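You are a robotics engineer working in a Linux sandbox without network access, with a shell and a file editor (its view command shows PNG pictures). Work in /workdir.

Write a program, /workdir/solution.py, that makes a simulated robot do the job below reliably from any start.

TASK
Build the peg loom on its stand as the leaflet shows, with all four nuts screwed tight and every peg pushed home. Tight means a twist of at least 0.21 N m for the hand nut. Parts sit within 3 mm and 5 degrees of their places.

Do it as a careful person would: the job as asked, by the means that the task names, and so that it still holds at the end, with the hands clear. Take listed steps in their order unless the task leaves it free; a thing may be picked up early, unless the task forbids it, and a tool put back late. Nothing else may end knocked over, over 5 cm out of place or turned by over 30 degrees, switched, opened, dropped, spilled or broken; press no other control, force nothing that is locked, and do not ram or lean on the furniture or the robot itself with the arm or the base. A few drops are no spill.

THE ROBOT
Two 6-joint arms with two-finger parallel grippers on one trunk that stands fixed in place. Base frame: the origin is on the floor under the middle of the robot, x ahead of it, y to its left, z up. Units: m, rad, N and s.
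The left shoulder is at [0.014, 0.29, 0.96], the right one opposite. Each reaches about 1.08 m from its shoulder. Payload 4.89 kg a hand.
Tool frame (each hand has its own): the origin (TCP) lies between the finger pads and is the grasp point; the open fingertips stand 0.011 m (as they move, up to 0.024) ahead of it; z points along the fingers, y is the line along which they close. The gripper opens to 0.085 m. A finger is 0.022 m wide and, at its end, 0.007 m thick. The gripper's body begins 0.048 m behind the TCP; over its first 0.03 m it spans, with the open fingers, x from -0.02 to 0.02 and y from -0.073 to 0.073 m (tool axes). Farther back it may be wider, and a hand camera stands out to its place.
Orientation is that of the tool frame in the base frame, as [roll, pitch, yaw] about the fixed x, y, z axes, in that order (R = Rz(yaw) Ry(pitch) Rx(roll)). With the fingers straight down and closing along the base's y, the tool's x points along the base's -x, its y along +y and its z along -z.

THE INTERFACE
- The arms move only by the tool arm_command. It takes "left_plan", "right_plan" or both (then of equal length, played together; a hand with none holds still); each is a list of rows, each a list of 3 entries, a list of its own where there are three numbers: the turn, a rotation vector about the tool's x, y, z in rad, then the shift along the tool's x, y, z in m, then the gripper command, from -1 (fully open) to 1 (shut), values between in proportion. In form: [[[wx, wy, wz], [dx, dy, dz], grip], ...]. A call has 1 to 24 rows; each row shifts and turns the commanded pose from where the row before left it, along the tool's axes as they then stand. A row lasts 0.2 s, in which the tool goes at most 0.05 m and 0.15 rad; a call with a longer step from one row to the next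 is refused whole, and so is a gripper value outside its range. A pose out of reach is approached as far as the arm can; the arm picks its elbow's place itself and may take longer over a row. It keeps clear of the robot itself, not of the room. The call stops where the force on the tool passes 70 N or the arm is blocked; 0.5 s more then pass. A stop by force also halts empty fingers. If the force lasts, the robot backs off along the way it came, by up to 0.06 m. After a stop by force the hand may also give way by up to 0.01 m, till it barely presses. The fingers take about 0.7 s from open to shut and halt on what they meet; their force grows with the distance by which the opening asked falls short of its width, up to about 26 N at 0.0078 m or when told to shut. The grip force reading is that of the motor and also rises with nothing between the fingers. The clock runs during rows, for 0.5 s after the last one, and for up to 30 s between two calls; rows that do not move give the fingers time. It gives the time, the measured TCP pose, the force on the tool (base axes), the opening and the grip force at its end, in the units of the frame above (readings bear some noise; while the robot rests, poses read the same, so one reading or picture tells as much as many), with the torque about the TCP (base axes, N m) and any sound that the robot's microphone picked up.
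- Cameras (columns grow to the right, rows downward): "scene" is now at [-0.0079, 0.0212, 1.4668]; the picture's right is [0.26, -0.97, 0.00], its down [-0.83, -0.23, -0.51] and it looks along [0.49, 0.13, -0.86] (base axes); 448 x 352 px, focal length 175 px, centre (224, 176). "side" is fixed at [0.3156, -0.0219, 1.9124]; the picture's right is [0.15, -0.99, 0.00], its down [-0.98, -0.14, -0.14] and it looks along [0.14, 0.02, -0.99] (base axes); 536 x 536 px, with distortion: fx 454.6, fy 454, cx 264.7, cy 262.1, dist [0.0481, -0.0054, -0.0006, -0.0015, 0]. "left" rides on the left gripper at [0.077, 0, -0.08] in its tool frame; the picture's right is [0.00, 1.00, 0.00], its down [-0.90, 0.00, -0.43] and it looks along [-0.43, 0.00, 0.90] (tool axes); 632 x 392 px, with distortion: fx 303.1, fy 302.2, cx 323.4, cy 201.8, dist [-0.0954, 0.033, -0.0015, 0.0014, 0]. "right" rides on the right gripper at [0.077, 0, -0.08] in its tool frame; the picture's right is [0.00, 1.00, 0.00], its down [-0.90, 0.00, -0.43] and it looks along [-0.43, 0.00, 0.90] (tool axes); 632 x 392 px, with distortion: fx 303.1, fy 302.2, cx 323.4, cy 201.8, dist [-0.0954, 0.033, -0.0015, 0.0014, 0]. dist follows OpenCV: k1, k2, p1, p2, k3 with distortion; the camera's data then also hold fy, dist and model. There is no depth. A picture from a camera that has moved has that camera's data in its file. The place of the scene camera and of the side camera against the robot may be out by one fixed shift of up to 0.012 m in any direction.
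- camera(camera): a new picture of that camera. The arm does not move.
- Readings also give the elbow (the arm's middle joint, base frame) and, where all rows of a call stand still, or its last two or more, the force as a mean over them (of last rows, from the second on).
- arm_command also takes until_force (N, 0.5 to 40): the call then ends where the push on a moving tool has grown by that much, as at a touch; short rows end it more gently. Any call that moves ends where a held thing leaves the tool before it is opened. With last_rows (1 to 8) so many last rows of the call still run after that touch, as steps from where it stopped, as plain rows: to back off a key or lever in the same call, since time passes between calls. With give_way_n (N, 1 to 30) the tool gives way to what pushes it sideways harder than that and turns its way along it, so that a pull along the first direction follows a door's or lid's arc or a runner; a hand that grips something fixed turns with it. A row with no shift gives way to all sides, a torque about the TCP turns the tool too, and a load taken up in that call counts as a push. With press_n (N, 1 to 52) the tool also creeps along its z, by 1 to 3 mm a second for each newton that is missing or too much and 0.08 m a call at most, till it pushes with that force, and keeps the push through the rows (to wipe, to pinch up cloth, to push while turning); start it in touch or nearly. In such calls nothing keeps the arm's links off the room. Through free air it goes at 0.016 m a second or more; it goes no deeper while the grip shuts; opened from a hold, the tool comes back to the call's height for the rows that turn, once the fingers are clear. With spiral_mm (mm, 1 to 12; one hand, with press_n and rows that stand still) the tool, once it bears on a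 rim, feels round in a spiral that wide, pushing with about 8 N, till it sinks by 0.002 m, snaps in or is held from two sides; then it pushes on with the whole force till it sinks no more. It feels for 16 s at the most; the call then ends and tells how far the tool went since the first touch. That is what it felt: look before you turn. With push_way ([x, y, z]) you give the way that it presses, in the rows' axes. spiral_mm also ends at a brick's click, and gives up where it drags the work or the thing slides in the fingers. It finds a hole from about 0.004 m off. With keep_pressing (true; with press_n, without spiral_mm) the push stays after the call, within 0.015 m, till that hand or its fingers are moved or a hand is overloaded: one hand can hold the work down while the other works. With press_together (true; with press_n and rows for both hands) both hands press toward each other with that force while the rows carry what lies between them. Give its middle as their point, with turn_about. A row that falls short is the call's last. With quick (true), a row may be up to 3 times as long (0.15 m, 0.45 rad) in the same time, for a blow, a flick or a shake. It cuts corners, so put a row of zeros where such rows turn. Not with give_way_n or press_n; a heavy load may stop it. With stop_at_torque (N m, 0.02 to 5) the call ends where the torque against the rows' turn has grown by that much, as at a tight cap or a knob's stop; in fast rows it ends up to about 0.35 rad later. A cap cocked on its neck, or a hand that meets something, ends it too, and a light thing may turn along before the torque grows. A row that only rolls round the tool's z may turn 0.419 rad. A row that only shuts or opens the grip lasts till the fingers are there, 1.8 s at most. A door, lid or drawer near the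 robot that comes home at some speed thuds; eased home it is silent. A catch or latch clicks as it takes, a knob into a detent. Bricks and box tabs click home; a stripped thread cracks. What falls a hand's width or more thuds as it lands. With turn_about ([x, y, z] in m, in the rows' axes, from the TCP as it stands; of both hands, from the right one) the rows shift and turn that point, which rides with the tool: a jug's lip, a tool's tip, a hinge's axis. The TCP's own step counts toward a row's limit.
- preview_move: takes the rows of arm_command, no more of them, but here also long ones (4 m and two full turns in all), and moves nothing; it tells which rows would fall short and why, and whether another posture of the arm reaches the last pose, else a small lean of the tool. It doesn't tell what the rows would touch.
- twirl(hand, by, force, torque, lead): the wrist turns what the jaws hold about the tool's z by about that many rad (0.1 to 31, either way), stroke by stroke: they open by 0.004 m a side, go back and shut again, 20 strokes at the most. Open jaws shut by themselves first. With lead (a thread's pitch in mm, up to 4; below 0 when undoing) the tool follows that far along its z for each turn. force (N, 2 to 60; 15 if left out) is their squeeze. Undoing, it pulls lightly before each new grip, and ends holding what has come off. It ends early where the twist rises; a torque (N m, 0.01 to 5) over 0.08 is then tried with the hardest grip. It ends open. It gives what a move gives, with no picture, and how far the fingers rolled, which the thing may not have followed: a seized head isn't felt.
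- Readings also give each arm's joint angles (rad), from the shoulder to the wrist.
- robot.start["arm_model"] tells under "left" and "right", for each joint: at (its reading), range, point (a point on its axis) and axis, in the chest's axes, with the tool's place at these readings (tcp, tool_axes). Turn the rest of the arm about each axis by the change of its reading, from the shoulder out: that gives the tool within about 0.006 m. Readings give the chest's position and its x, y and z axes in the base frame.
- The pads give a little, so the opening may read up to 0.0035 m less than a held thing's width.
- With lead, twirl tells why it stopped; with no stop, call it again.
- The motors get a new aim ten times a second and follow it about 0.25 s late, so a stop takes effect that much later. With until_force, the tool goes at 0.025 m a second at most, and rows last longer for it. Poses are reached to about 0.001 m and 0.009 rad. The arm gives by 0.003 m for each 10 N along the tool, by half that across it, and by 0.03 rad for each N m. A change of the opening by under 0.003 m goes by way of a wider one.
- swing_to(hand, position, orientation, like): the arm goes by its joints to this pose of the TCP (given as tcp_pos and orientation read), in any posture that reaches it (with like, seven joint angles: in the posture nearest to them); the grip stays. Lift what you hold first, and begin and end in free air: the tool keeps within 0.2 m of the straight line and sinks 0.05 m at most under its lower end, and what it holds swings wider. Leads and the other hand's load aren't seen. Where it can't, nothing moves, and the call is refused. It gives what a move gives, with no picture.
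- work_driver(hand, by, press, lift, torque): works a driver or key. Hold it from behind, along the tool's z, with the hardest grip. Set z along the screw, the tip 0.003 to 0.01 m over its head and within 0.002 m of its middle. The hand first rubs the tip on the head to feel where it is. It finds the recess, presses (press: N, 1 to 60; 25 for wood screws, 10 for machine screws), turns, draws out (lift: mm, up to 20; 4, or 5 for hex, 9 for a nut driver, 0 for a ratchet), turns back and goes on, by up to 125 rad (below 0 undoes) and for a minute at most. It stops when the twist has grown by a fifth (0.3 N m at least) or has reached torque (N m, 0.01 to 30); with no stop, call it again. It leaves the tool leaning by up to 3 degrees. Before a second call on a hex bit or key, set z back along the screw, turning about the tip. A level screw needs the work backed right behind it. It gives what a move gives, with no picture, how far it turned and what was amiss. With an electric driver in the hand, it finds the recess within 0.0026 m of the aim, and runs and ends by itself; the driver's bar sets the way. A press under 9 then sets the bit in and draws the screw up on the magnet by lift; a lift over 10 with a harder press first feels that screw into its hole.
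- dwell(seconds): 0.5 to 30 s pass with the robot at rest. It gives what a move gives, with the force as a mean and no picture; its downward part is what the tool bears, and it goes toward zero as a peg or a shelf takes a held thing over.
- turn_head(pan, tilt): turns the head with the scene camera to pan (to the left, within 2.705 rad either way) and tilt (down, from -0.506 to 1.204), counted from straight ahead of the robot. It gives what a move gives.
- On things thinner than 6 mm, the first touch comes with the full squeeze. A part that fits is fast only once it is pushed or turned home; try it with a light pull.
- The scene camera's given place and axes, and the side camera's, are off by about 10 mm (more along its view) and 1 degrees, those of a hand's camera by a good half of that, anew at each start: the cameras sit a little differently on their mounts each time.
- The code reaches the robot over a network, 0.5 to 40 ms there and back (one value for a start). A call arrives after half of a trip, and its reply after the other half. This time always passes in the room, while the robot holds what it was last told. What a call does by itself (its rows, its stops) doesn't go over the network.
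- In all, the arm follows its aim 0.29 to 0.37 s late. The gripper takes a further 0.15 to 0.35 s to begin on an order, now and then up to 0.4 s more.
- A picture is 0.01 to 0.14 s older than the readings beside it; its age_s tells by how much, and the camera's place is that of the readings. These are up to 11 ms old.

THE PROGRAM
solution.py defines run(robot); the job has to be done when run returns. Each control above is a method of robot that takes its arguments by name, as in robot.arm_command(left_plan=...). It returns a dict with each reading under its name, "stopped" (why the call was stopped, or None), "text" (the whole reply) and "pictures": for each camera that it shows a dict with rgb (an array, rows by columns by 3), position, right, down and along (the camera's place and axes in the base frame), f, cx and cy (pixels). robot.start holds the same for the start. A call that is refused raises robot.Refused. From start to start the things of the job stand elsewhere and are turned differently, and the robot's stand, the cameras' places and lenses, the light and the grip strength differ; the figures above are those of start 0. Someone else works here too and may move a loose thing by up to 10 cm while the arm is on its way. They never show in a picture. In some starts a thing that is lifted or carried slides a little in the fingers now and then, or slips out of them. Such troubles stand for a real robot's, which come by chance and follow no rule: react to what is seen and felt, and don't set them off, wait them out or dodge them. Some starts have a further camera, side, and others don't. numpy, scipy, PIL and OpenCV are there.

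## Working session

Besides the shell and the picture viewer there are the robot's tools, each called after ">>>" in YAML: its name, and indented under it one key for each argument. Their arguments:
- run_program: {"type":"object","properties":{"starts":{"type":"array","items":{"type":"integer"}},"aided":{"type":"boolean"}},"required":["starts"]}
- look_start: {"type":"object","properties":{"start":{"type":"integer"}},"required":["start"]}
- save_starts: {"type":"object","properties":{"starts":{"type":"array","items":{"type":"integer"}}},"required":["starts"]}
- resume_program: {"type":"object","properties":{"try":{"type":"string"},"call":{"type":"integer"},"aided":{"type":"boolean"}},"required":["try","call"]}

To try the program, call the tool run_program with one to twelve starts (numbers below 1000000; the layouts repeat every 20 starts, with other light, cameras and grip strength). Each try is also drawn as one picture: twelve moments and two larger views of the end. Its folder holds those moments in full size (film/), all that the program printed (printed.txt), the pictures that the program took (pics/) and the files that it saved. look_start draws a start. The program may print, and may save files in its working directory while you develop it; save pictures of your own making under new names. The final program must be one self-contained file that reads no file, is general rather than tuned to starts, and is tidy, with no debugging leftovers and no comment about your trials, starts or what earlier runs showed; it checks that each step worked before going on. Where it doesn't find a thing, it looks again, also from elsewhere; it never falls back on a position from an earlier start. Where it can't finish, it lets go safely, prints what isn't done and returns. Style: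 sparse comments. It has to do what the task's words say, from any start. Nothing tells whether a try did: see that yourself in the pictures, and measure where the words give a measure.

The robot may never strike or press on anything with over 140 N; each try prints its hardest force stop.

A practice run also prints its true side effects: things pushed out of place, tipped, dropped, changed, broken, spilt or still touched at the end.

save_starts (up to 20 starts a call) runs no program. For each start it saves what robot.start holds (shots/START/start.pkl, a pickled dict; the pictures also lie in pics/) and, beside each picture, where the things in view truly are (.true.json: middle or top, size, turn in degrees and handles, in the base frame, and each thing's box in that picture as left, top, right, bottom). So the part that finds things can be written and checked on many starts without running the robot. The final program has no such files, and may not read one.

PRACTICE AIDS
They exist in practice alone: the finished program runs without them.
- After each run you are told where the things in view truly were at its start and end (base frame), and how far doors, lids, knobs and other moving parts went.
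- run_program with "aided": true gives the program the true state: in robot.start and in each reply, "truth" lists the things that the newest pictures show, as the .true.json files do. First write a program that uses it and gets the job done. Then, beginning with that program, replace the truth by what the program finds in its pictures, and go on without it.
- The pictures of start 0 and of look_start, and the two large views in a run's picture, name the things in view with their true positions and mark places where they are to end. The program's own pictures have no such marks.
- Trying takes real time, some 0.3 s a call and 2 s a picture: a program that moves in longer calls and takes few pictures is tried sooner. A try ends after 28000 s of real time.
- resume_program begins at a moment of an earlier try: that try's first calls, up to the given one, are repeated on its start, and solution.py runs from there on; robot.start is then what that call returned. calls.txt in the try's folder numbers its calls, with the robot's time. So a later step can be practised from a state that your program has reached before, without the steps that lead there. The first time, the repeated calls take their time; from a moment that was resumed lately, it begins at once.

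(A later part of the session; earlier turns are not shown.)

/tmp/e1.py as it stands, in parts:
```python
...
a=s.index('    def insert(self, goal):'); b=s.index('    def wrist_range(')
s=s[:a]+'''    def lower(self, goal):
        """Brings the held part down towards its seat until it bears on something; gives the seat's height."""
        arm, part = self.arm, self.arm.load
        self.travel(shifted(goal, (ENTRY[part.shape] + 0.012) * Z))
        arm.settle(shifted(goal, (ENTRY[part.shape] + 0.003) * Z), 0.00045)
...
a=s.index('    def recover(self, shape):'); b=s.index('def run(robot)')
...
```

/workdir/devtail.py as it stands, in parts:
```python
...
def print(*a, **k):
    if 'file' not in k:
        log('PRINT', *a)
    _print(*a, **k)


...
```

>>> run_program:
  starts: [200,201,202,203,204,205,206,207,208,209]

```text
start 200: the program ran to its end; ended at 1554 s after 867 calls; force stops 0; side effects: none; picture: runs/043_start200/film.png
truly, at the start (base frame, m): loom stand middle [0.492, 0.11, 0.773], turned -90.0 degrees; notched rail middle [0.504, 0.284, 0.749], turned 168.0 degrees; peg bar middle [0.445, 0.354, 0.749], turned -2.0 degrees; lease rod middle [0.301, 0.163, 0.758], turned -89.0 degrees; warp peg middle [0.302, -0.248, 0.76], turned -75.0 degrees; warp peg middle [0.655, -0.159, 0.76], turned -60.0 degrees; warp peg middle [0.378, -0.24, 0.76], turned -24.0 degrees; warp peg middle [0.275, -0.198, 0.76], turned -45.0 degrees; warp peg middle [0.421, -0.181, 0.76], turned 166.0 degrees; notched rail middle [0.507, 0.426, 0.749], turned 2.0 degrees; peg bar middle [0.453, 0.495, 0.749], turned 10.0 degrees; lease rod middle [0.345, 0.163, 0.758], turned -89.0 degrees; warp peg middle [0.641, -0.195, 0.76], turned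 171.0 degrees; warp peg middle [0.605, -0.256, 0.76], turned -65.0 degrees; warp peg middle [0.436, -0.255, 0.76], turned -75.0 degrees; warp peg middle [0.373, -0.16, 0.76], turned 7.0 degrees
truly, at the end (base frame, m): loom stand middle [0.492, 0.112, 0.773], turned -90.0 degrees; notched rail middle [0.491, 0.213, 0.769], turned 180.0 degrees; peg bar middle [0.573, 0.113, 0.787], turned -90.0 degrees; lease rod middle [0.465, 0.114, 0.775], turned -90.0 degrees; warp peg middle [0.41, 0.145, 0.802], turned -43.0 degrees; warp peg middle [0.573, 0.051, 0.802], turned -43.0 degrees; warp peg middle [0.41, 0.082, 0.802], turned -1.0 degrees; warp peg middle [0.41, 0.051, 0.802], turned -21.0 degrees; warp peg middle [0.573, 0.144, 0.802], turned -156.0 degrees; notched rail middle [0.491, 0.013, 0.769], turned 0.0 degrees; peg bar middle [0.41, 0.114, 0.787], turned -90.0 degrees; lease rod middle [0.517, 0.113, 0.775], turned -90.0 degrees; warp peg middle [0.573, 0.113, 0.802], turned -160.0 degrees; warp peg middle [0.41, 0.176, 0.802], turned -25.0 degrees; warp peg middle [0.41, 0.114, 0.802], turned -46.0 degrees; warp peg middle [0.573, 0.175, 0.802], turned 30.0 degrees
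trying again: the fingers met something beside the rail
the loom is built

start 201: the program ran to its end; ended at 1576 s after 846 calls; force stops 0; side effects: none; picture: runs/043_start201/film.png
truly, at the start (base frame, m): loom stand middle [0.522, 0.174, 0.773], turned -92.0 degrees; notched rail middle [0.465, 0.337, 0.749], turned 1.0 degrees; peg bar middle [0.669, 0.423, 0.749], turned -166.0 degrees; lease rod middle [0.323, 0.178, 0.758], turned -86.0 degrees; warp peg middle [0.488, -0.17, 0.76], turned -115.0 degrees; warp peg middle [0.5, 0.028, 0.76], turned 51.0 degrees; warp peg middle [0.354, -0.064, 0.76], turned 116.0 degrees; warp peg middle [0.673, -0.157, 0.76], turned 173.0 degrees; warp peg middle [0.637, -0.035, 0.76], turned -173.0 degrees; notched rail middle [0.512, 0.557, 0.749], turned 180.0 degrees; peg bar middle [0.608, 0.499, 0.749], turned -1.0 degrees; lease rod middle [0.367, 0.18, 0.758], turned -86.0 degrees; warp peg middle [0.67, 0.01, 0.76], turned 157.0 degrees; warp peg middle [0.371, -0.104, 0.76], turned -116.0 degrees; warp peg middle [0.628, -0.099, 0.76], turned -111.0 degrees; warp peg middle [0.733, -0.22, 0.76], turned 146.0 degrees
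truly, at the end (base frame, m): loom stand middle [0.519, 0.175, 0.773], turned -92.0 degrees; notched rail middle [0.523, 0.275, 0.769], turned -2.0 degrees; peg bar middle [0.601, 0.172, 0.787], turned 88.0 degrees; lease rod middle [0.494, 0.176, 0.775], turned -92.0 degrees; warp peg middle [0.437, 0.179, 0.802], turned -89.0 degrees; warp peg middle [0.599, 0.141, 0.802], turned 63.0 degrees; warp peg middle [0.434, 0.117, 0.802], turned 151.0 degrees; warp peg middle [0.438, 0.209, 0.802], turned -163.0 degrees; warp peg middle [0.601, 0.172, 0.802], turned -147.0 degrees; notched rail middle [0.516, 0.075, 0.769], turned 178.0 degrees; peg bar middle [0.437, 0.178, 0.787], turned -92.0 degrees; lease rod middle [0.545, 0.174, 0.775], turned -92.0 degrees; warp peg middle [0.599, 0.11, 0.802], turned 171.0 degrees; warp peg middle [0.436, 0.148, 0.802], turned -89.0 degrees; warp peg middle [0.602, 0.203, 0.802], turned -62.0 degrees; warp peg middle [0.439, 0.24, 0.802], turned 158.0 degrees
trying again: the bar has slipped out
trying again: the peg is not in its place
the loom is built

start 202: the program ran to its end; ended at 1500 s after 816 calls; force stops 0; side effects: none; picture: runs/043_start202/film.png
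truly, at the start (base frame, m): loom stand middle [0.479, 0.205, 0.773], turned -178.0 degrees; notched rail middle [0.431, 0.357, 0.749], turned -176.0 degrees; peg bar middle [0.402, 0.408, 0.749], turned 0.0 degrees; lease rod middle [0.244, 0.15, 0.758], turned -107.0 degrees; warp peg middle [0.595, -0.186, 0.76], turned 149.0 degrees; warp peg middle [0.339, -0.136, 0.76], turned -21.0 degrees; warp peg middle [0.293, -0.137, 0.76], turned 166.0 degrees; warp peg middle [0.365, -0.079, 0.76], turned 9.0 degrees; warp peg middle [0.549, -0.027, 0.76], turned -148.0 degrees; notched rail middle [0.337, 0.472, 0.749], turned 0.0 degrees; peg bar middle [0.4, 0.536, 0.749], turned -9.0 degrees; lease rod middle [0.286, 0.138, 0.758], turned -107.0 degrees; warp peg middle [0.319, -0.085, 0.76], turned -137.0 degrees; warp peg middle [0.354, -0.225, 0.76], turned -111.0 degrees; warp peg middle [0.383, -0.143, 0.76], turned 135.0 degrees; warp peg middle [0.241, -0.085, 0.76], turned -58.0 degrees
truly, at the end (base frame, m): loom stand middle [0.479, 0.205, 0.773], turned -179.0 degrees; notched rail middle [0.379, 0.203, 0.769], turned 91.0 degrees; peg bar middle [0.478, 0.287, 0.787], turned 1.0 degrees; lease rod middle [0.479, 0.179, 0.775], turned 1.0 degrees; warp peg middle [0.449, 0.122, 0.802], turned 167.0 degrees; warp peg middle [0.511, 0.123, 0.802], turned 11.0 degrees; warp peg middle [0.48, 0.123, 0.802], turned -163.0 degrees; warp peg middle [0.509, 0.288, 0.802], turned 51.0 degrees; warp peg middle [0.54, 0.288, 0.802], turned -123.0 degrees; notched rail middle [0.579, 0.206, 0.769], turned -89.0 degrees; peg bar middle [0.48, 0.122, 0.787], turned 1.0 degrees; lease rod middle [0.478, 0.231, 0.775], turned -179.0 degrees; warp peg middle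 [0.478, 0.287, 0.802], turned -94.0 degrees; warp peg middle [0.418, 0.122, 0.802], turned -81.0 degrees; warp peg middle [0.542, 0.123, 0.802], turned 163.0 degrees; warp peg middle [0.416, 0.286, 0.802], turned -15.0 degrees
the loom is built

start 203: the program ran to its end; ended at 1535 s after 1023 calls; force stops 0; side effects: none; picture: runs/043_start203/film.png
truly, at the start (base frame, m): loom stand middle [0.477, 0.118, 0.773], turned -81.0 degrees; notched rail middle [0.39, 0.282, 0.749], turned 0.0 degrees; peg bar middle [0.408, 0.344, 0.749], turned 1.0 degrees; lease rod middle [0.22, 0.127, 0.758], turned -96.0 degrees; warp peg middle [0.537, -0.149, 0.76], turned 32.0 degrees; warp peg middle [0.581, -0.263, 0.76], turned -72.0 degrees; warp peg middle [0.381, -0.095, 0.76], turned -25.0 degrees; warp peg middle [0.341, -0.26, 0.76], turned -102.0 degrees; warp peg middle [0.387, -0.146, 0.76], turned 122.0 degrees; notched rail middle [0.367, 0.395, 0.749], turned 3.0 degrees; peg bar middle [0.401, 0.493, 0.749], turned 22.0 degrees; lease rod middle [0.264, 0.123, 0.758], turned -96.0 degrees; warp peg middle [0.58, -0.074, 0.76], turned 61.0 degrees; warp peg middle [0.24, -0.047, 0.76], turned 155.0 degrees; warp peg middle [0.345, -0.23, 0.76], turned 91.0 degrees; warp peg middle [0.358, -0.191, 0.76], turned 70.0 degrees
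truly, at the end (base frame, m): loom stand middle [0.476, 0.12, 0.773], turned -82.0 degrees; notched rail middle [0.461, 0.219, 0.769], turned 9.0 degrees; peg bar middle [0.557, 0.132, 0.787], turned -82.0 degrees; lease rod middle [0.45, 0.117, 0.775], turned -82.0 degrees; warp peg middle [0.561, 0.101, 0.802], turned 50.0 degrees; warp peg middle [0.385, 0.17, 0.802], turned -54.0 degrees; warp peg middle [0.557, 0.132, 0.802], turned 9.0 degrees; warp peg middle [0.39, 0.139, 0.802], turned -74.0 degrees; warp peg middle [0.548, 0.194, 0.802], turned 156.0 degrees; notched rail middle [0.49, 0.021, 0.769], turned 8.0 degrees; peg bar middle [0.394, 0.108, 0.787], turned -82.0 degrees; lease rod middle [0.501, 0.125, 0.775], turned -82.0 degrees; warp peg middle [0.565, 0.071, 0.802], turned 75.0 degrees; warp peg middle [0.403, 0.047, 0.802], turned 172.0 degrees; warp peg middle [0.394, 0.108, 0.802], turned 112.0 degrees; warp peg middle [0.399, 0.077, 0.802], turned 89.0 degrees
the loom is built

start 204: the program ran to its end; ended at 1755 s after 1188 calls; force stops 0; side effects: none; picture: runs/043_start204/film.png
truly, at the start (base frame, m): loom stand middle [0.525, 0.14, 0.773], turned -4.0 degrees; notched rail middle [0.44, 0.282, 0.749], turned 0.0 degrees; peg bar middle [0.479, 0.33, 0.749], turned -3.0 degrees; lease rod middle [0.318, 0.132, 0.758], turned -92.0 degrees; warp peg middle [0.258, -0.261, 0.76], turned 132.0 degrees; warp peg middle [0.424, -0.14, 0.76], turned 72.0 degrees; warp peg middle [0.61, -0.075, 0.76], turned 19.0 degrees; warp peg middle [0.459, -0.022, 0.76], turned -72.0 degrees; warp peg middle [0.431, -0.259, 0.76], turned 118.0 degrees; notched rail middle [0.509, 0.514, 0.749], turned 6.0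 degrees; peg bar middle [0.437, 0.414, 0.749], turned 11.0 degrees; lease rod middle [0.362, 0.131, 0.758], turned -92.0 degrees; warp peg middle [0.508, -0.01, 0.76], turned 177.0 degrees; warp peg middle [0.393, -0.027, 0.76], turned -89.0 degrees; warp peg middle [0.336, -0.112, 0.76], turned -130.0 degrees; warp peg middle [0.602, -0.014, 0.76], turned 108.0 degrees
truly, at the end (base frame, m): loom stand middle [0.526, 0.14, 0.773], turned -6.0 degrees; notched rail middle [0.426, 0.15, 0.769], turned -96.0 degrees; peg bar middle [0.533, 0.221, 0.787], turned -6.0 degrees; lease rod middle [0.522, 0.114, 0.775], turned -6.0 degrees; warp peg middle [0.455, 0.065, 0.802], turned 92.0 degrees; warp peg middle [0.579, 0.052, 0.802], turned 99.0 degrees; warp peg middle [0.472, 0.228, 0.802], turned 35.0 degrees; warp peg middle [0.534, 0.221, 0.802], turned -52.0 degrees; warp peg middle [0.517, 0.059, 0.802], turned 142.0 degrees; notched rail middle [0.624, 0.13, 0.769], turned -96.0 degrees; peg bar middle [0.517, 0.059, 0.787], turned -6.0 degrees; lease rod middle [0.528, 0.165, 0.775], turned 174.0 degrees; warp peg middle [0.564, 0.218, 0.802], turned -159.0 degrees; warp peg middle [0.502, 0.224, 0.802], turned -57.0 degrees; warp peg middle [0.548, 0.055, 0.802], turned -102.0 degrees; warp peg middle [0.595, 0.215, 0.802], turned 142.0 degrees
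trying again: the nut was not caught squarely
the loom is built

start 205: the program ran to its end; ended at 1439 s after 808 calls; force stops 0; side effects: none; picture: runs/043_start205/film.png
truly, at the start (base frame, m): loom stand middle [0.485, 0.217, 0.773], turned -94.0 degrees; notched rail middle [0.39, 0.382, 0.749], turned 0.0 degrees; peg bar middle [0.394, 0.439, 0.749], turned -7.0 degrees; lease rod middle [0.261, 0.233, 0.758], turned -99.0 degrees; warp peg middle [0.268, 0.003, 0.76], turned 81.0 degrees; warp peg middle [0.306, -0.081, 0.76], turned -73.0 degrees; warp peg middle [0.348, -0.08, 0.76], turned -148.0 degrees; warp peg middle [0.591, -0.127, 0.76], turned 24.0 degrees; warp peg middle [0.366, 0.023, 0.76], turned 44.0 degrees; notched rail middle [0.337, 0.516, 0.749], turned 7.0 degrees; peg bar middle [0.495, 0.601, 0.749], turned -10.0 degrees; lease rod middle [0.304, 0.226, 0.758], turned -99.0 degrees; warp peg middle [0.573, 0.026, 0.76], turned -56.0 degrees; warp peg middle [0.424, -0.186, 0.76], turned -21.0 degrees; warp peg middle [0.34, -0.043, 0.76], turned -148.0 degrees; warp peg middle [0.542, -0.127, 0.76], turned -58.0 degrees
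truly, at the end (base frame, m): loom stand middle [0.486, 0.216, 0.773], turned -94.0 degrees; notched rail middle [0.494, 0.315, 0.769], turned -4.0 degrees; peg bar middle [0.568, 0.21, 0.787], turned -95.0 degrees; lease rod middle [0.461, 0.218, 0.775], turned -94.0 degrees; warp peg middle [0.401, 0.16, 0.802], turned 112.0 degrees; warp peg middle [0.405, 0.222, 0.802], turned -37.0 degrees; warp peg middle [0.403, 0.191, 0.802], turned -124.0 degrees; warp peg middle [0.573, 0.271, 0.802], turned 54.0 degrees; warp peg middle [0.568, 0.21, 0.802], turned 80.0 degrees; notched rail middle [0.479, 0.116, 0.769], turned -4.0 degrees; peg bar middle [0.405, 0.222, 0.787], turned -94.0 degrees; lease rod middle [0.513, 0.214, 0.775], turned -94.0 degrees; warp peg middle [0.565, 0.179, 0.802], turned -46.0 degrees; warp peg middle [0.41, 0.284, 0.802], turned 21.0 degrees; warp peg middle [0.57, 0.24, 0.802], turned -115.0 degrees; warp peg middle [0.408, 0.253, 0.802], turned -32.0 degrees
the loom is built

start 206: the program ran to its end; ended at 1630 s after 883 calls; force stops 0; side effects: none; picture: runs/043_start206/film.png
truly, at the start (base frame, m): loom stand middle [0.574, 0.174, 0.773], turned -90.0 degrees; notched rail middle [0.582, 0.338, 0.749], turned -6.0 degrees; peg bar middle [0.538, 0.395, 0.749], turned -2.0 degrees; lease rod middle [0.334, 0.161, 0.758], turned -82.0 degrees; warp peg middle [0.314, -0.013, 0.76], turned 138.0 degrees; warp peg middle [0.655, -0.061, 0.76], turned -150.0 degrees; warp peg middle [0.407, -0.072, 0.76], turned 44.0 degrees; warp peg middle [0.668, 0.017, 0.76], turned 119.0 degrees; warp peg middle [0.381, -0.03, 0.76], turned 18.0 degrees; notched rail middle [0.559, 0.484, 0.749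], turned -9.0 degrees; peg bar middle [0.494, 0.562, 0.749], turned -5.0 degrees; lease rod middle [0.377, 0.167, 0.758], turned -82.0 degrees; warp peg middle [0.495, -0.186, 0.746], turned 92.0 degrees; warp peg middle [0.63, -0.172, 0.76], turned -86.0 degrees; warp peg middle [0.632, 0.015, 0.76], turned -117.0 degrees; warp peg middle [0.43, -0.127, 0.76], turned 135.0 degrees
truly, at the end (base frame, m): loom stand middle [0.572, 0.172, 0.773], turned -91.0 degrees; notched rail middle [0.574, 0.272, 0.769], turned -1.0 degrees; peg bar middle [0.655, 0.17, 0.787], turned -91.0 degrees; lease rod middle [0.547, 0.173, 0.775], turned -91.0 degrees; warp peg middle [0.491, 0.142, 0.802], turned 162.0 degrees; warp peg middle [0.655, 0.17, 0.802], turned -137.0 degrees; warp peg middle [0.49, 0.112, 0.802], turned 63.0 degrees; warp peg middle [0.654, 0.108, 0.802], turned 96.0 degrees; warp peg middle [0.656, 0.232, 0.802], turned 38.0 degrees; notched rail middle [0.571, 0.072, 0.769], turned -1.0 degrees; peg bar middle [0.491, 0.174, 0.787], turned -91.0 degrees; lease rod middle [0.599, 0.172, 0.775], turned -91.0 degrees; warp peg middle [0.492, 0.235, 0.802], turned 173.0 degrees; warp peg middle [0.491, 0.205, 0.802], turned -53.0 degrees; warp peg middle [0.654, 0.139, 0.802], turned -99.0 degrees; warp peg middle [0.491, 0.174, 0.802], turned 163.0 degrees
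trying again: the nut was not caught squarely
the loom is built

start 207: the program ran to its end; ended at 1612 s after 911 calls; force stops 0; side effects: none; picture: runs/043_start207/film.png
truly, at the start (base frame, m): loom stand middle [0.42, 0.282, 0.773], turned -91.0 degrees; notched rail middle [0.329, 0.44, 0.749], turned -1.0 degrees; peg bar middle [0.323, 0.506, 0.749], turned 0.0 degrees; lease rod middle [0.22, 0.263, 0.758], turned -96.0 degrees; warp peg middle [0.579, 0.164, 0.76], turned -2.0 degrees; warp peg middle [0.579, 0.069, 0.76], turned -6.0 degrees; warp peg middle [0.227, 0.006, 0.76], turned 175.0 degrees; warp peg middle [0.33, -0.133, 0.76], turned 149.0 degrees; warp peg middle [0.555, -0.015, 0.76], turned 122.0 degrees; notched rail middle [0.444, 0.575, 0.749], turned -2.0 degrees; peg bar middle [0.502, 0.634, 0.749], turned -6.0 degrees; lease rod middle [0.264, 0.258, 0.758], turned -96.0 degrees; warp peg middle [0.638, -0.099, 0.76], turned 90.0 degrees; warp peg middle [0.213, 0.09, 0.76], turned 152.0 degrees; warp peg middle [0.564, 0.102, 0.76], turned 96.0 degrees; warp peg middle [0.345, 0.106, 0.76], turned 34.0 degrees
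truly, at the end (base frame, m): loom stand middle [0.418, 0.281, 0.773], turned -92.0 degrees; notched rail middle [0.422, 0.381, 0.769], turned -2.0 degrees; peg bar middle [0.501, 0.279, 0.787], turned -92.0 degrees; lease rod middle [0.392, 0.282, 0.775], turned -92.0 degrees; warp peg middle [0.498, 0.217, 0.802], turned -5.0 degrees; warp peg middle [0.501, 0.279, 0.802], turned 9.0 degrees; warp peg middle [0.334, 0.254, 0.802], turned -142.0 degrees; warp peg middle [0.338, 0.347, 0.802], turned -141.0 degrees; warp peg middle [0.503, 0.341, 0.802], turned 153.0 degrees; notched rail middle [0.414, 0.182, 0.769], turned -2.0 degrees; peg bar middle [0.336, 0.285, 0.787], turned -92.0 degrees; lease rod middle [0.444, 0.28, 0.775], turned -92.0 degrees; warp peg middle [0.336, 0.285, 0.802], turned 120.0 degrees; warp peg middle [0.333, 0.223, 0.802], turned 171.0 degrees; warp peg middle [0.499, 0.248, 0.802], turned 111.0 degrees; warp peg middle [0.502, 0.31, 0.802], turned 61.0 degrees
trying again: the peg does not go in
the loom is built

start 208: the program ran to its end; ended at 1576 s after 897 calls; force stops 0; side effects: none; picture: runs/043_start208/film.png
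truly, at the start (base frame, m): loom stand middle [0.459, 0.218, 0.773], turned -91.0 degrees; notched rail middle [0.39, 0.382, 0.749], turned 0.0 degrees; peg bar middle [0.409, 0.433, 0.749], turned -3.0 degrees; lease rod middle [0.249, 0.218, 0.758], turned -96.0 degrees; warp peg middle [0.292, -0.085, 0.76], turned -140.0 degrees; warp peg middle [0.659, -0.087, 0.76], turned -54.0 degrees; warp peg middle [0.228, -0.064, 0.76], turned -125.0 degrees; warp peg middle [0.614, -0.074, 0.76], turned -62.0 degrees; warp peg middle [0.238, -0.027, 0.76], turned -108.0 degrees; notched rail middle [0.558, 0.491, 0.749], turned 176.0 degrees; peg bar middle [0.396, 0.571, 0.749], turned 177.0 degrees; lease rod middle [0.293, 0.213, 0.758], turned -96.0 degrees; warp peg middle [0.35, 0.034, 0.76], turned -150.0 degrees; warp peg middle [0.557, 0.071, 0.76], turned 62.0 degrees; warp peg middle [0.525, 0.015, 0.76], turned 72.0 degrees; warp peg middle [0.284, 0.069, 0.76], turned 2.0 degrees
truly, at the end (base frame, m): loom stand middle [0.457, 0.217, 0.773], turned -91.0 degrees; notched rail middle [0.459, 0.317, 0.769], turned -1.0 degrees; peg bar middle [0.538, 0.215, 0.787], turned -91.0 degrees; lease rod middle [0.431, 0.217, 0.775], turned -91.0 degrees; warp peg middle [0.374, 0.187, 0.802], turned -116.0 degrees; warp peg middle [0.375, 0.28, 0.802], turned -37.0 degrees; warp peg middle [0.374, 0.218, 0.802], turned -81.0 degrees; warp peg middle [0.539, 0.277, 0.802], turned -31.0 degrees; warp peg middle [0.373, 0.156, 0.802], turned -66.0 degrees; notched rail middle [0.455, 0.117, 0.769], turned 179.0 degrees; peg bar middle [0.375, 0.218, 0.787], turned 89.0 degrees; lease rod middle [0.483, 0.216, 0.775], turned -91.0 degrees; warp peg middle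 [0.538, 0.215, 0.802], turned -130.0 degrees; warp peg middle [0.537, 0.153, 0.802], turned 65.0 degrees; warp peg middle [0.538, 0.184, 0.802], turned 133.0 degrees; warp peg middle [0.539, 0.246, 0.802], turned 38.0 degrees
trying again: the nut was not caught squarely
the loom is built

start 209: the program ran to its end; ended at 1607 s after 926 calls; force stops 0; side effects: none; picture: runs/043_start209/film.png
truly, at the start (base frame, m): loom stand middle [0.478, 0.209, 0.773], turned -92.0 degrees; notched rail middle [0.388, 0.39, 0.749], turned -174.0 degrees; peg bar middle [0.433, 0.448, 0.749], turned -1.0 degrees; lease rod middle [0.29, 0.21, 0.758], turned -90.0 degrees; warp peg middle [0.613, 0.064, 0.76], turned -170.0 degrees; warp peg middle [0.422, -0.142, 0.76], turned 171.0 degrees; warp peg middle [0.278, -0.006, 0.76], turned -40.0 degrees; warp peg middle [0.28, 0.062, 0.76], turned 97.0 degrees; warp peg middle [0.347, 0.042, 0.76], turned 126.0 degrees; notched rail middle [0.44, 0.5, 0.749], turned 0.0 degrees; peg bar middle [0.376, 0.574, 0.749], turned 167.0 degrees; lease rod middle [0.334, 0.21, 0.758], turned -90.0 degrees; warp peg middle [0.338, -0.104, 0.76], turned -47.0 degrees; warp peg middle [0.626, -0.004, 0.76], turned -39.0 degrees; warp peg middle [0.284, -0.081, 0.76], turned 160.0 degrees; warp peg middle [0.44, -0.039, 0.76], turned -111.0 degrees
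truly, at the end (base frame, m): loom stand middle [0.477, 0.209, 0.773], turned -93.0 degrees; notched rail middle [0.481, 0.309, 0.769], turned 177.0 degrees; peg bar middle [0.558, 0.206, 0.787], turned -93.0 degrees; lease rod middle [0.451, 0.212, 0.775], turned -93.0 degrees; warp peg middle [0.555, 0.144, 0.802], turned -170.0 degrees; warp peg middle [0.397, 0.244, 0.802], turned -164.0 degrees; warp peg middle [0.392, 0.152, 0.802], turned -13.0 degrees; warp peg middle [0.561, 0.268, 0.802], turned 138.0 degrees; warp peg middle [0.558, 0.207, 0.802], turned 156.0 degrees; notched rail middle [0.472, 0.11, 0.769], turned -3.0 degrees; peg bar middle [0.396, 0.214, 0.787], turned 87.0 degrees; lease rod middle [0.502, 0.209, 0.775], turned -93.0 degrees; warp peg middle [0.395, 0.214, 0.802], turned -11.0 degrees; warp peg middle [0.557, 0.176, 0.802], turned -23.0 degrees; warp peg middle [0.394, 0.183, 0.802], turned -170.0 degrees; warp peg middle [0.56, 0.237, 0.802], turned -81.0 degrees
the loom is built
```

```bash
cd /workdir; cmp solution.py final_v1.py && echo same; ls runs | grep ^043; ls runs/043_start200 runs/043_start200/film; ls runs/043_start200/pics | tail -8
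```

```text
same
043_start200
043_start201
043_start202
043_start203
043_start204
043_start205
043_start206
043_start207
043_start208
043_start209
runs/043_start200:
calls.txt
film
film.png
pics
printed.txt
solution.py

runs/043_start200/film:
00_0s.png
01_59s.png
02_110s.png
03_177s.png
04_253s.png
05_390s.png
06_537s.png
07_781s.png
08_914s.png
09_1128s.png
10_1319s.png
11_1554s.png
917_left.json
917_left.png
919_left.json
919_left.png
921_left.json
921_left.png
924_left.json
924_left.png
```

View /workdir/runs/043_start200/film.png

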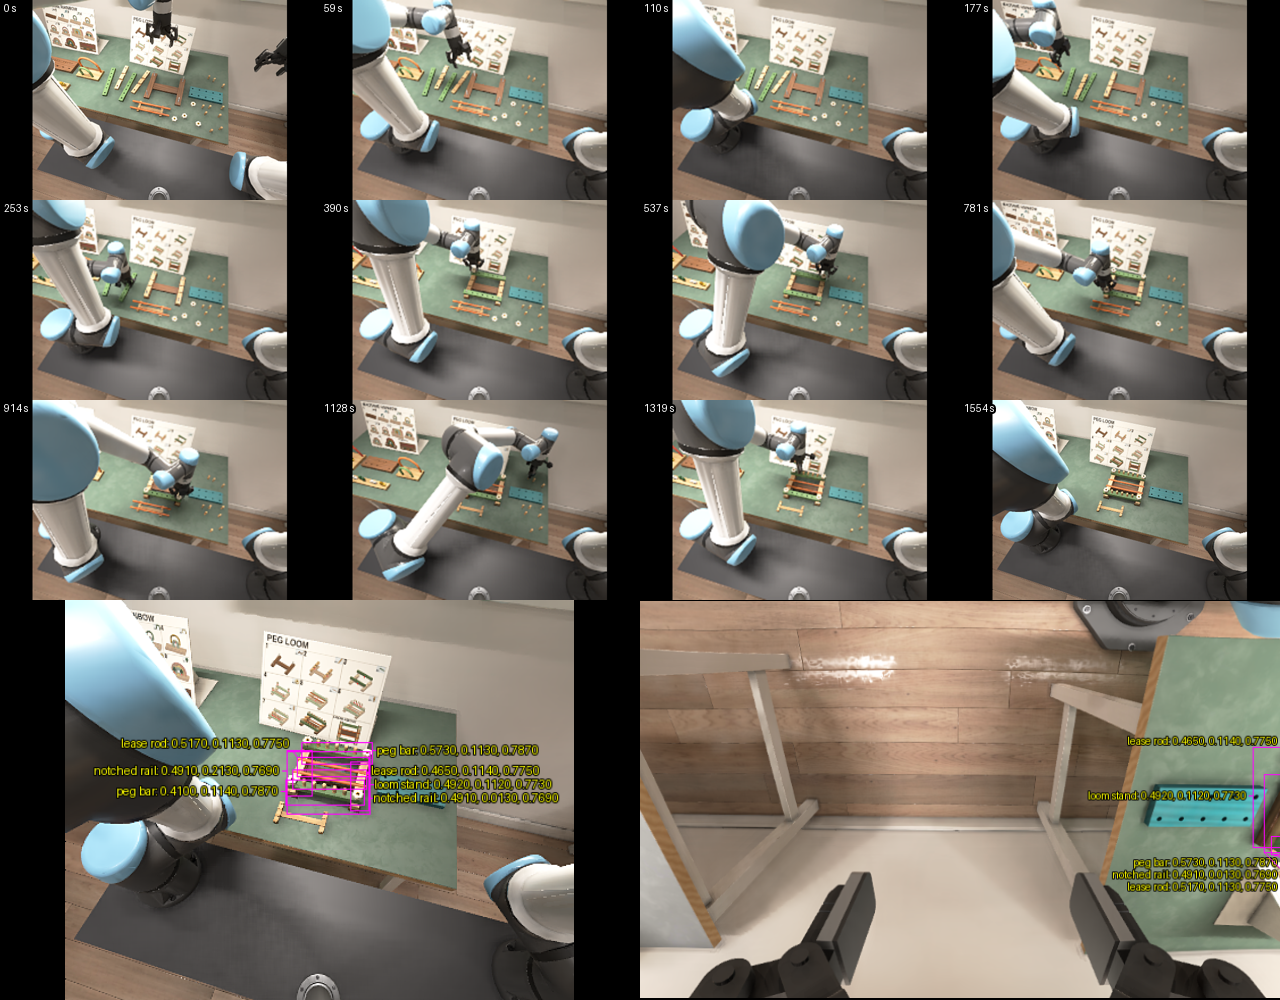

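```bash
cd /workdir; python -c "
from PIL import Image
for s in range(200,210):
    print(s, Image.open(f'runs/043_start{s}/film.png').size)
"; cat runs/043_start200/printed.txt
```

```text
200 (1280, 1000)
201 (1280, 1000)
202 (1280, 1000)
203 (1280, 1000)
204 (1280, 1000)
205 (1280, 1000)
206 (1280, 1000)
207 (1280, 1000)
208 (1280, 1000)
209 (1280, 1000)
trying again: the fingers met something beside the rail
the loom is built
```

```bash
cd /workdir; cat > endm.py <<'E'
import sys,glob,os
from PIL import Image, ImageDraw
batch=sys.argv[1]; k=int(sys.argv[2]); starts=sys.argv[3:]
ims=[]
for s in starts:
    fs=sorted(glob.glob(f'runs/{batch}_start{s}/pics/*.png'),key=lambda f:int(os.path.basename(f).split('_')[0]))
    for f in fs[-k:]:
        im=Image.open(f).convert('RGB'); ImageDraw.Draw(im).text((4,4),s+' '+os.path.basename(f),fill=(255,255,0)); ims.append(im)
c=2 if k!=3 else 3
W,H=632,392
M=Image.new('RGB',(W*c,H*((len(ims)+c-1)//c)))
for i,im in enumerate(ims): M.paste(im,(i%c*W,i//c*H))
M.save('v/a.png')
E
python endm.py 043 6 200; tail -12 runs/043_start200/calls.txt | cut -c1-200
```

```text
856 1529.0 s camera
857 1533.9 s arm_command
858 1533.9 s camera
859 1537.6 s arm_command
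860 1537.6 s camera
861 1543.1 s arm_command
862 1543.1 s camera
863 1544.8 s arm_command
864 1546.8 s arm_command
865 1548.0 s arm_command
866 1550.0 s arm_command
867 1554.3 s arm_command
```

View /workdir/v/a.png

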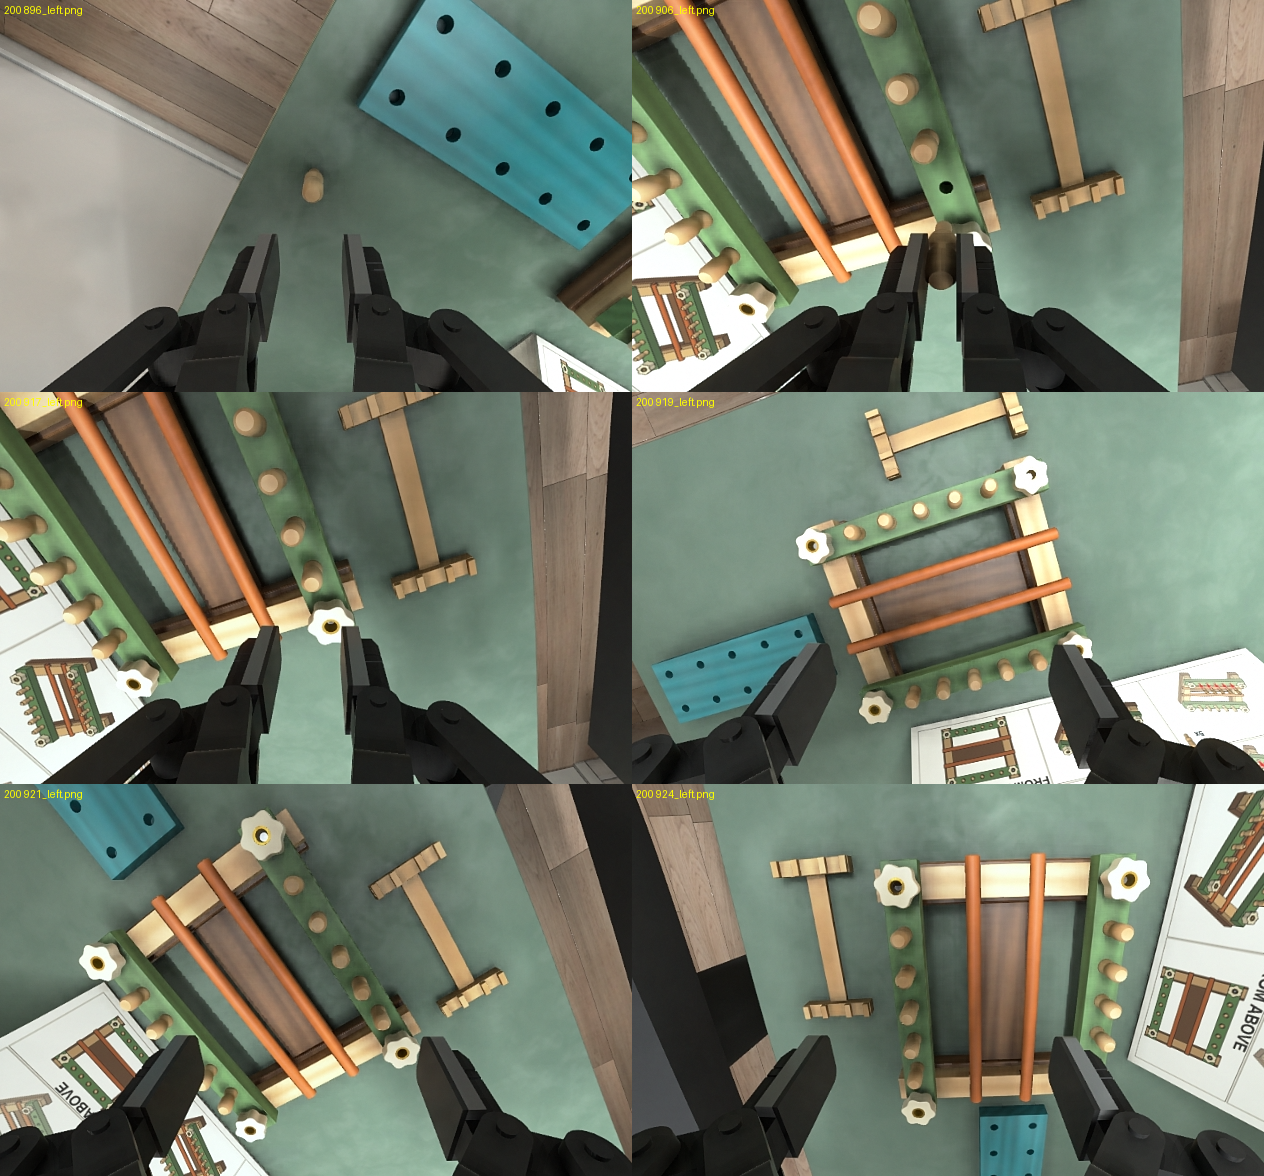

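```bash
cd /workdir; python endm.py 043 3 201 202 203 204; cp v/a.png v/e1.png; python endm.py 043 3 205 206 207 208 209; cp v/a.png v/e2.png
```

```text
(no output)
```

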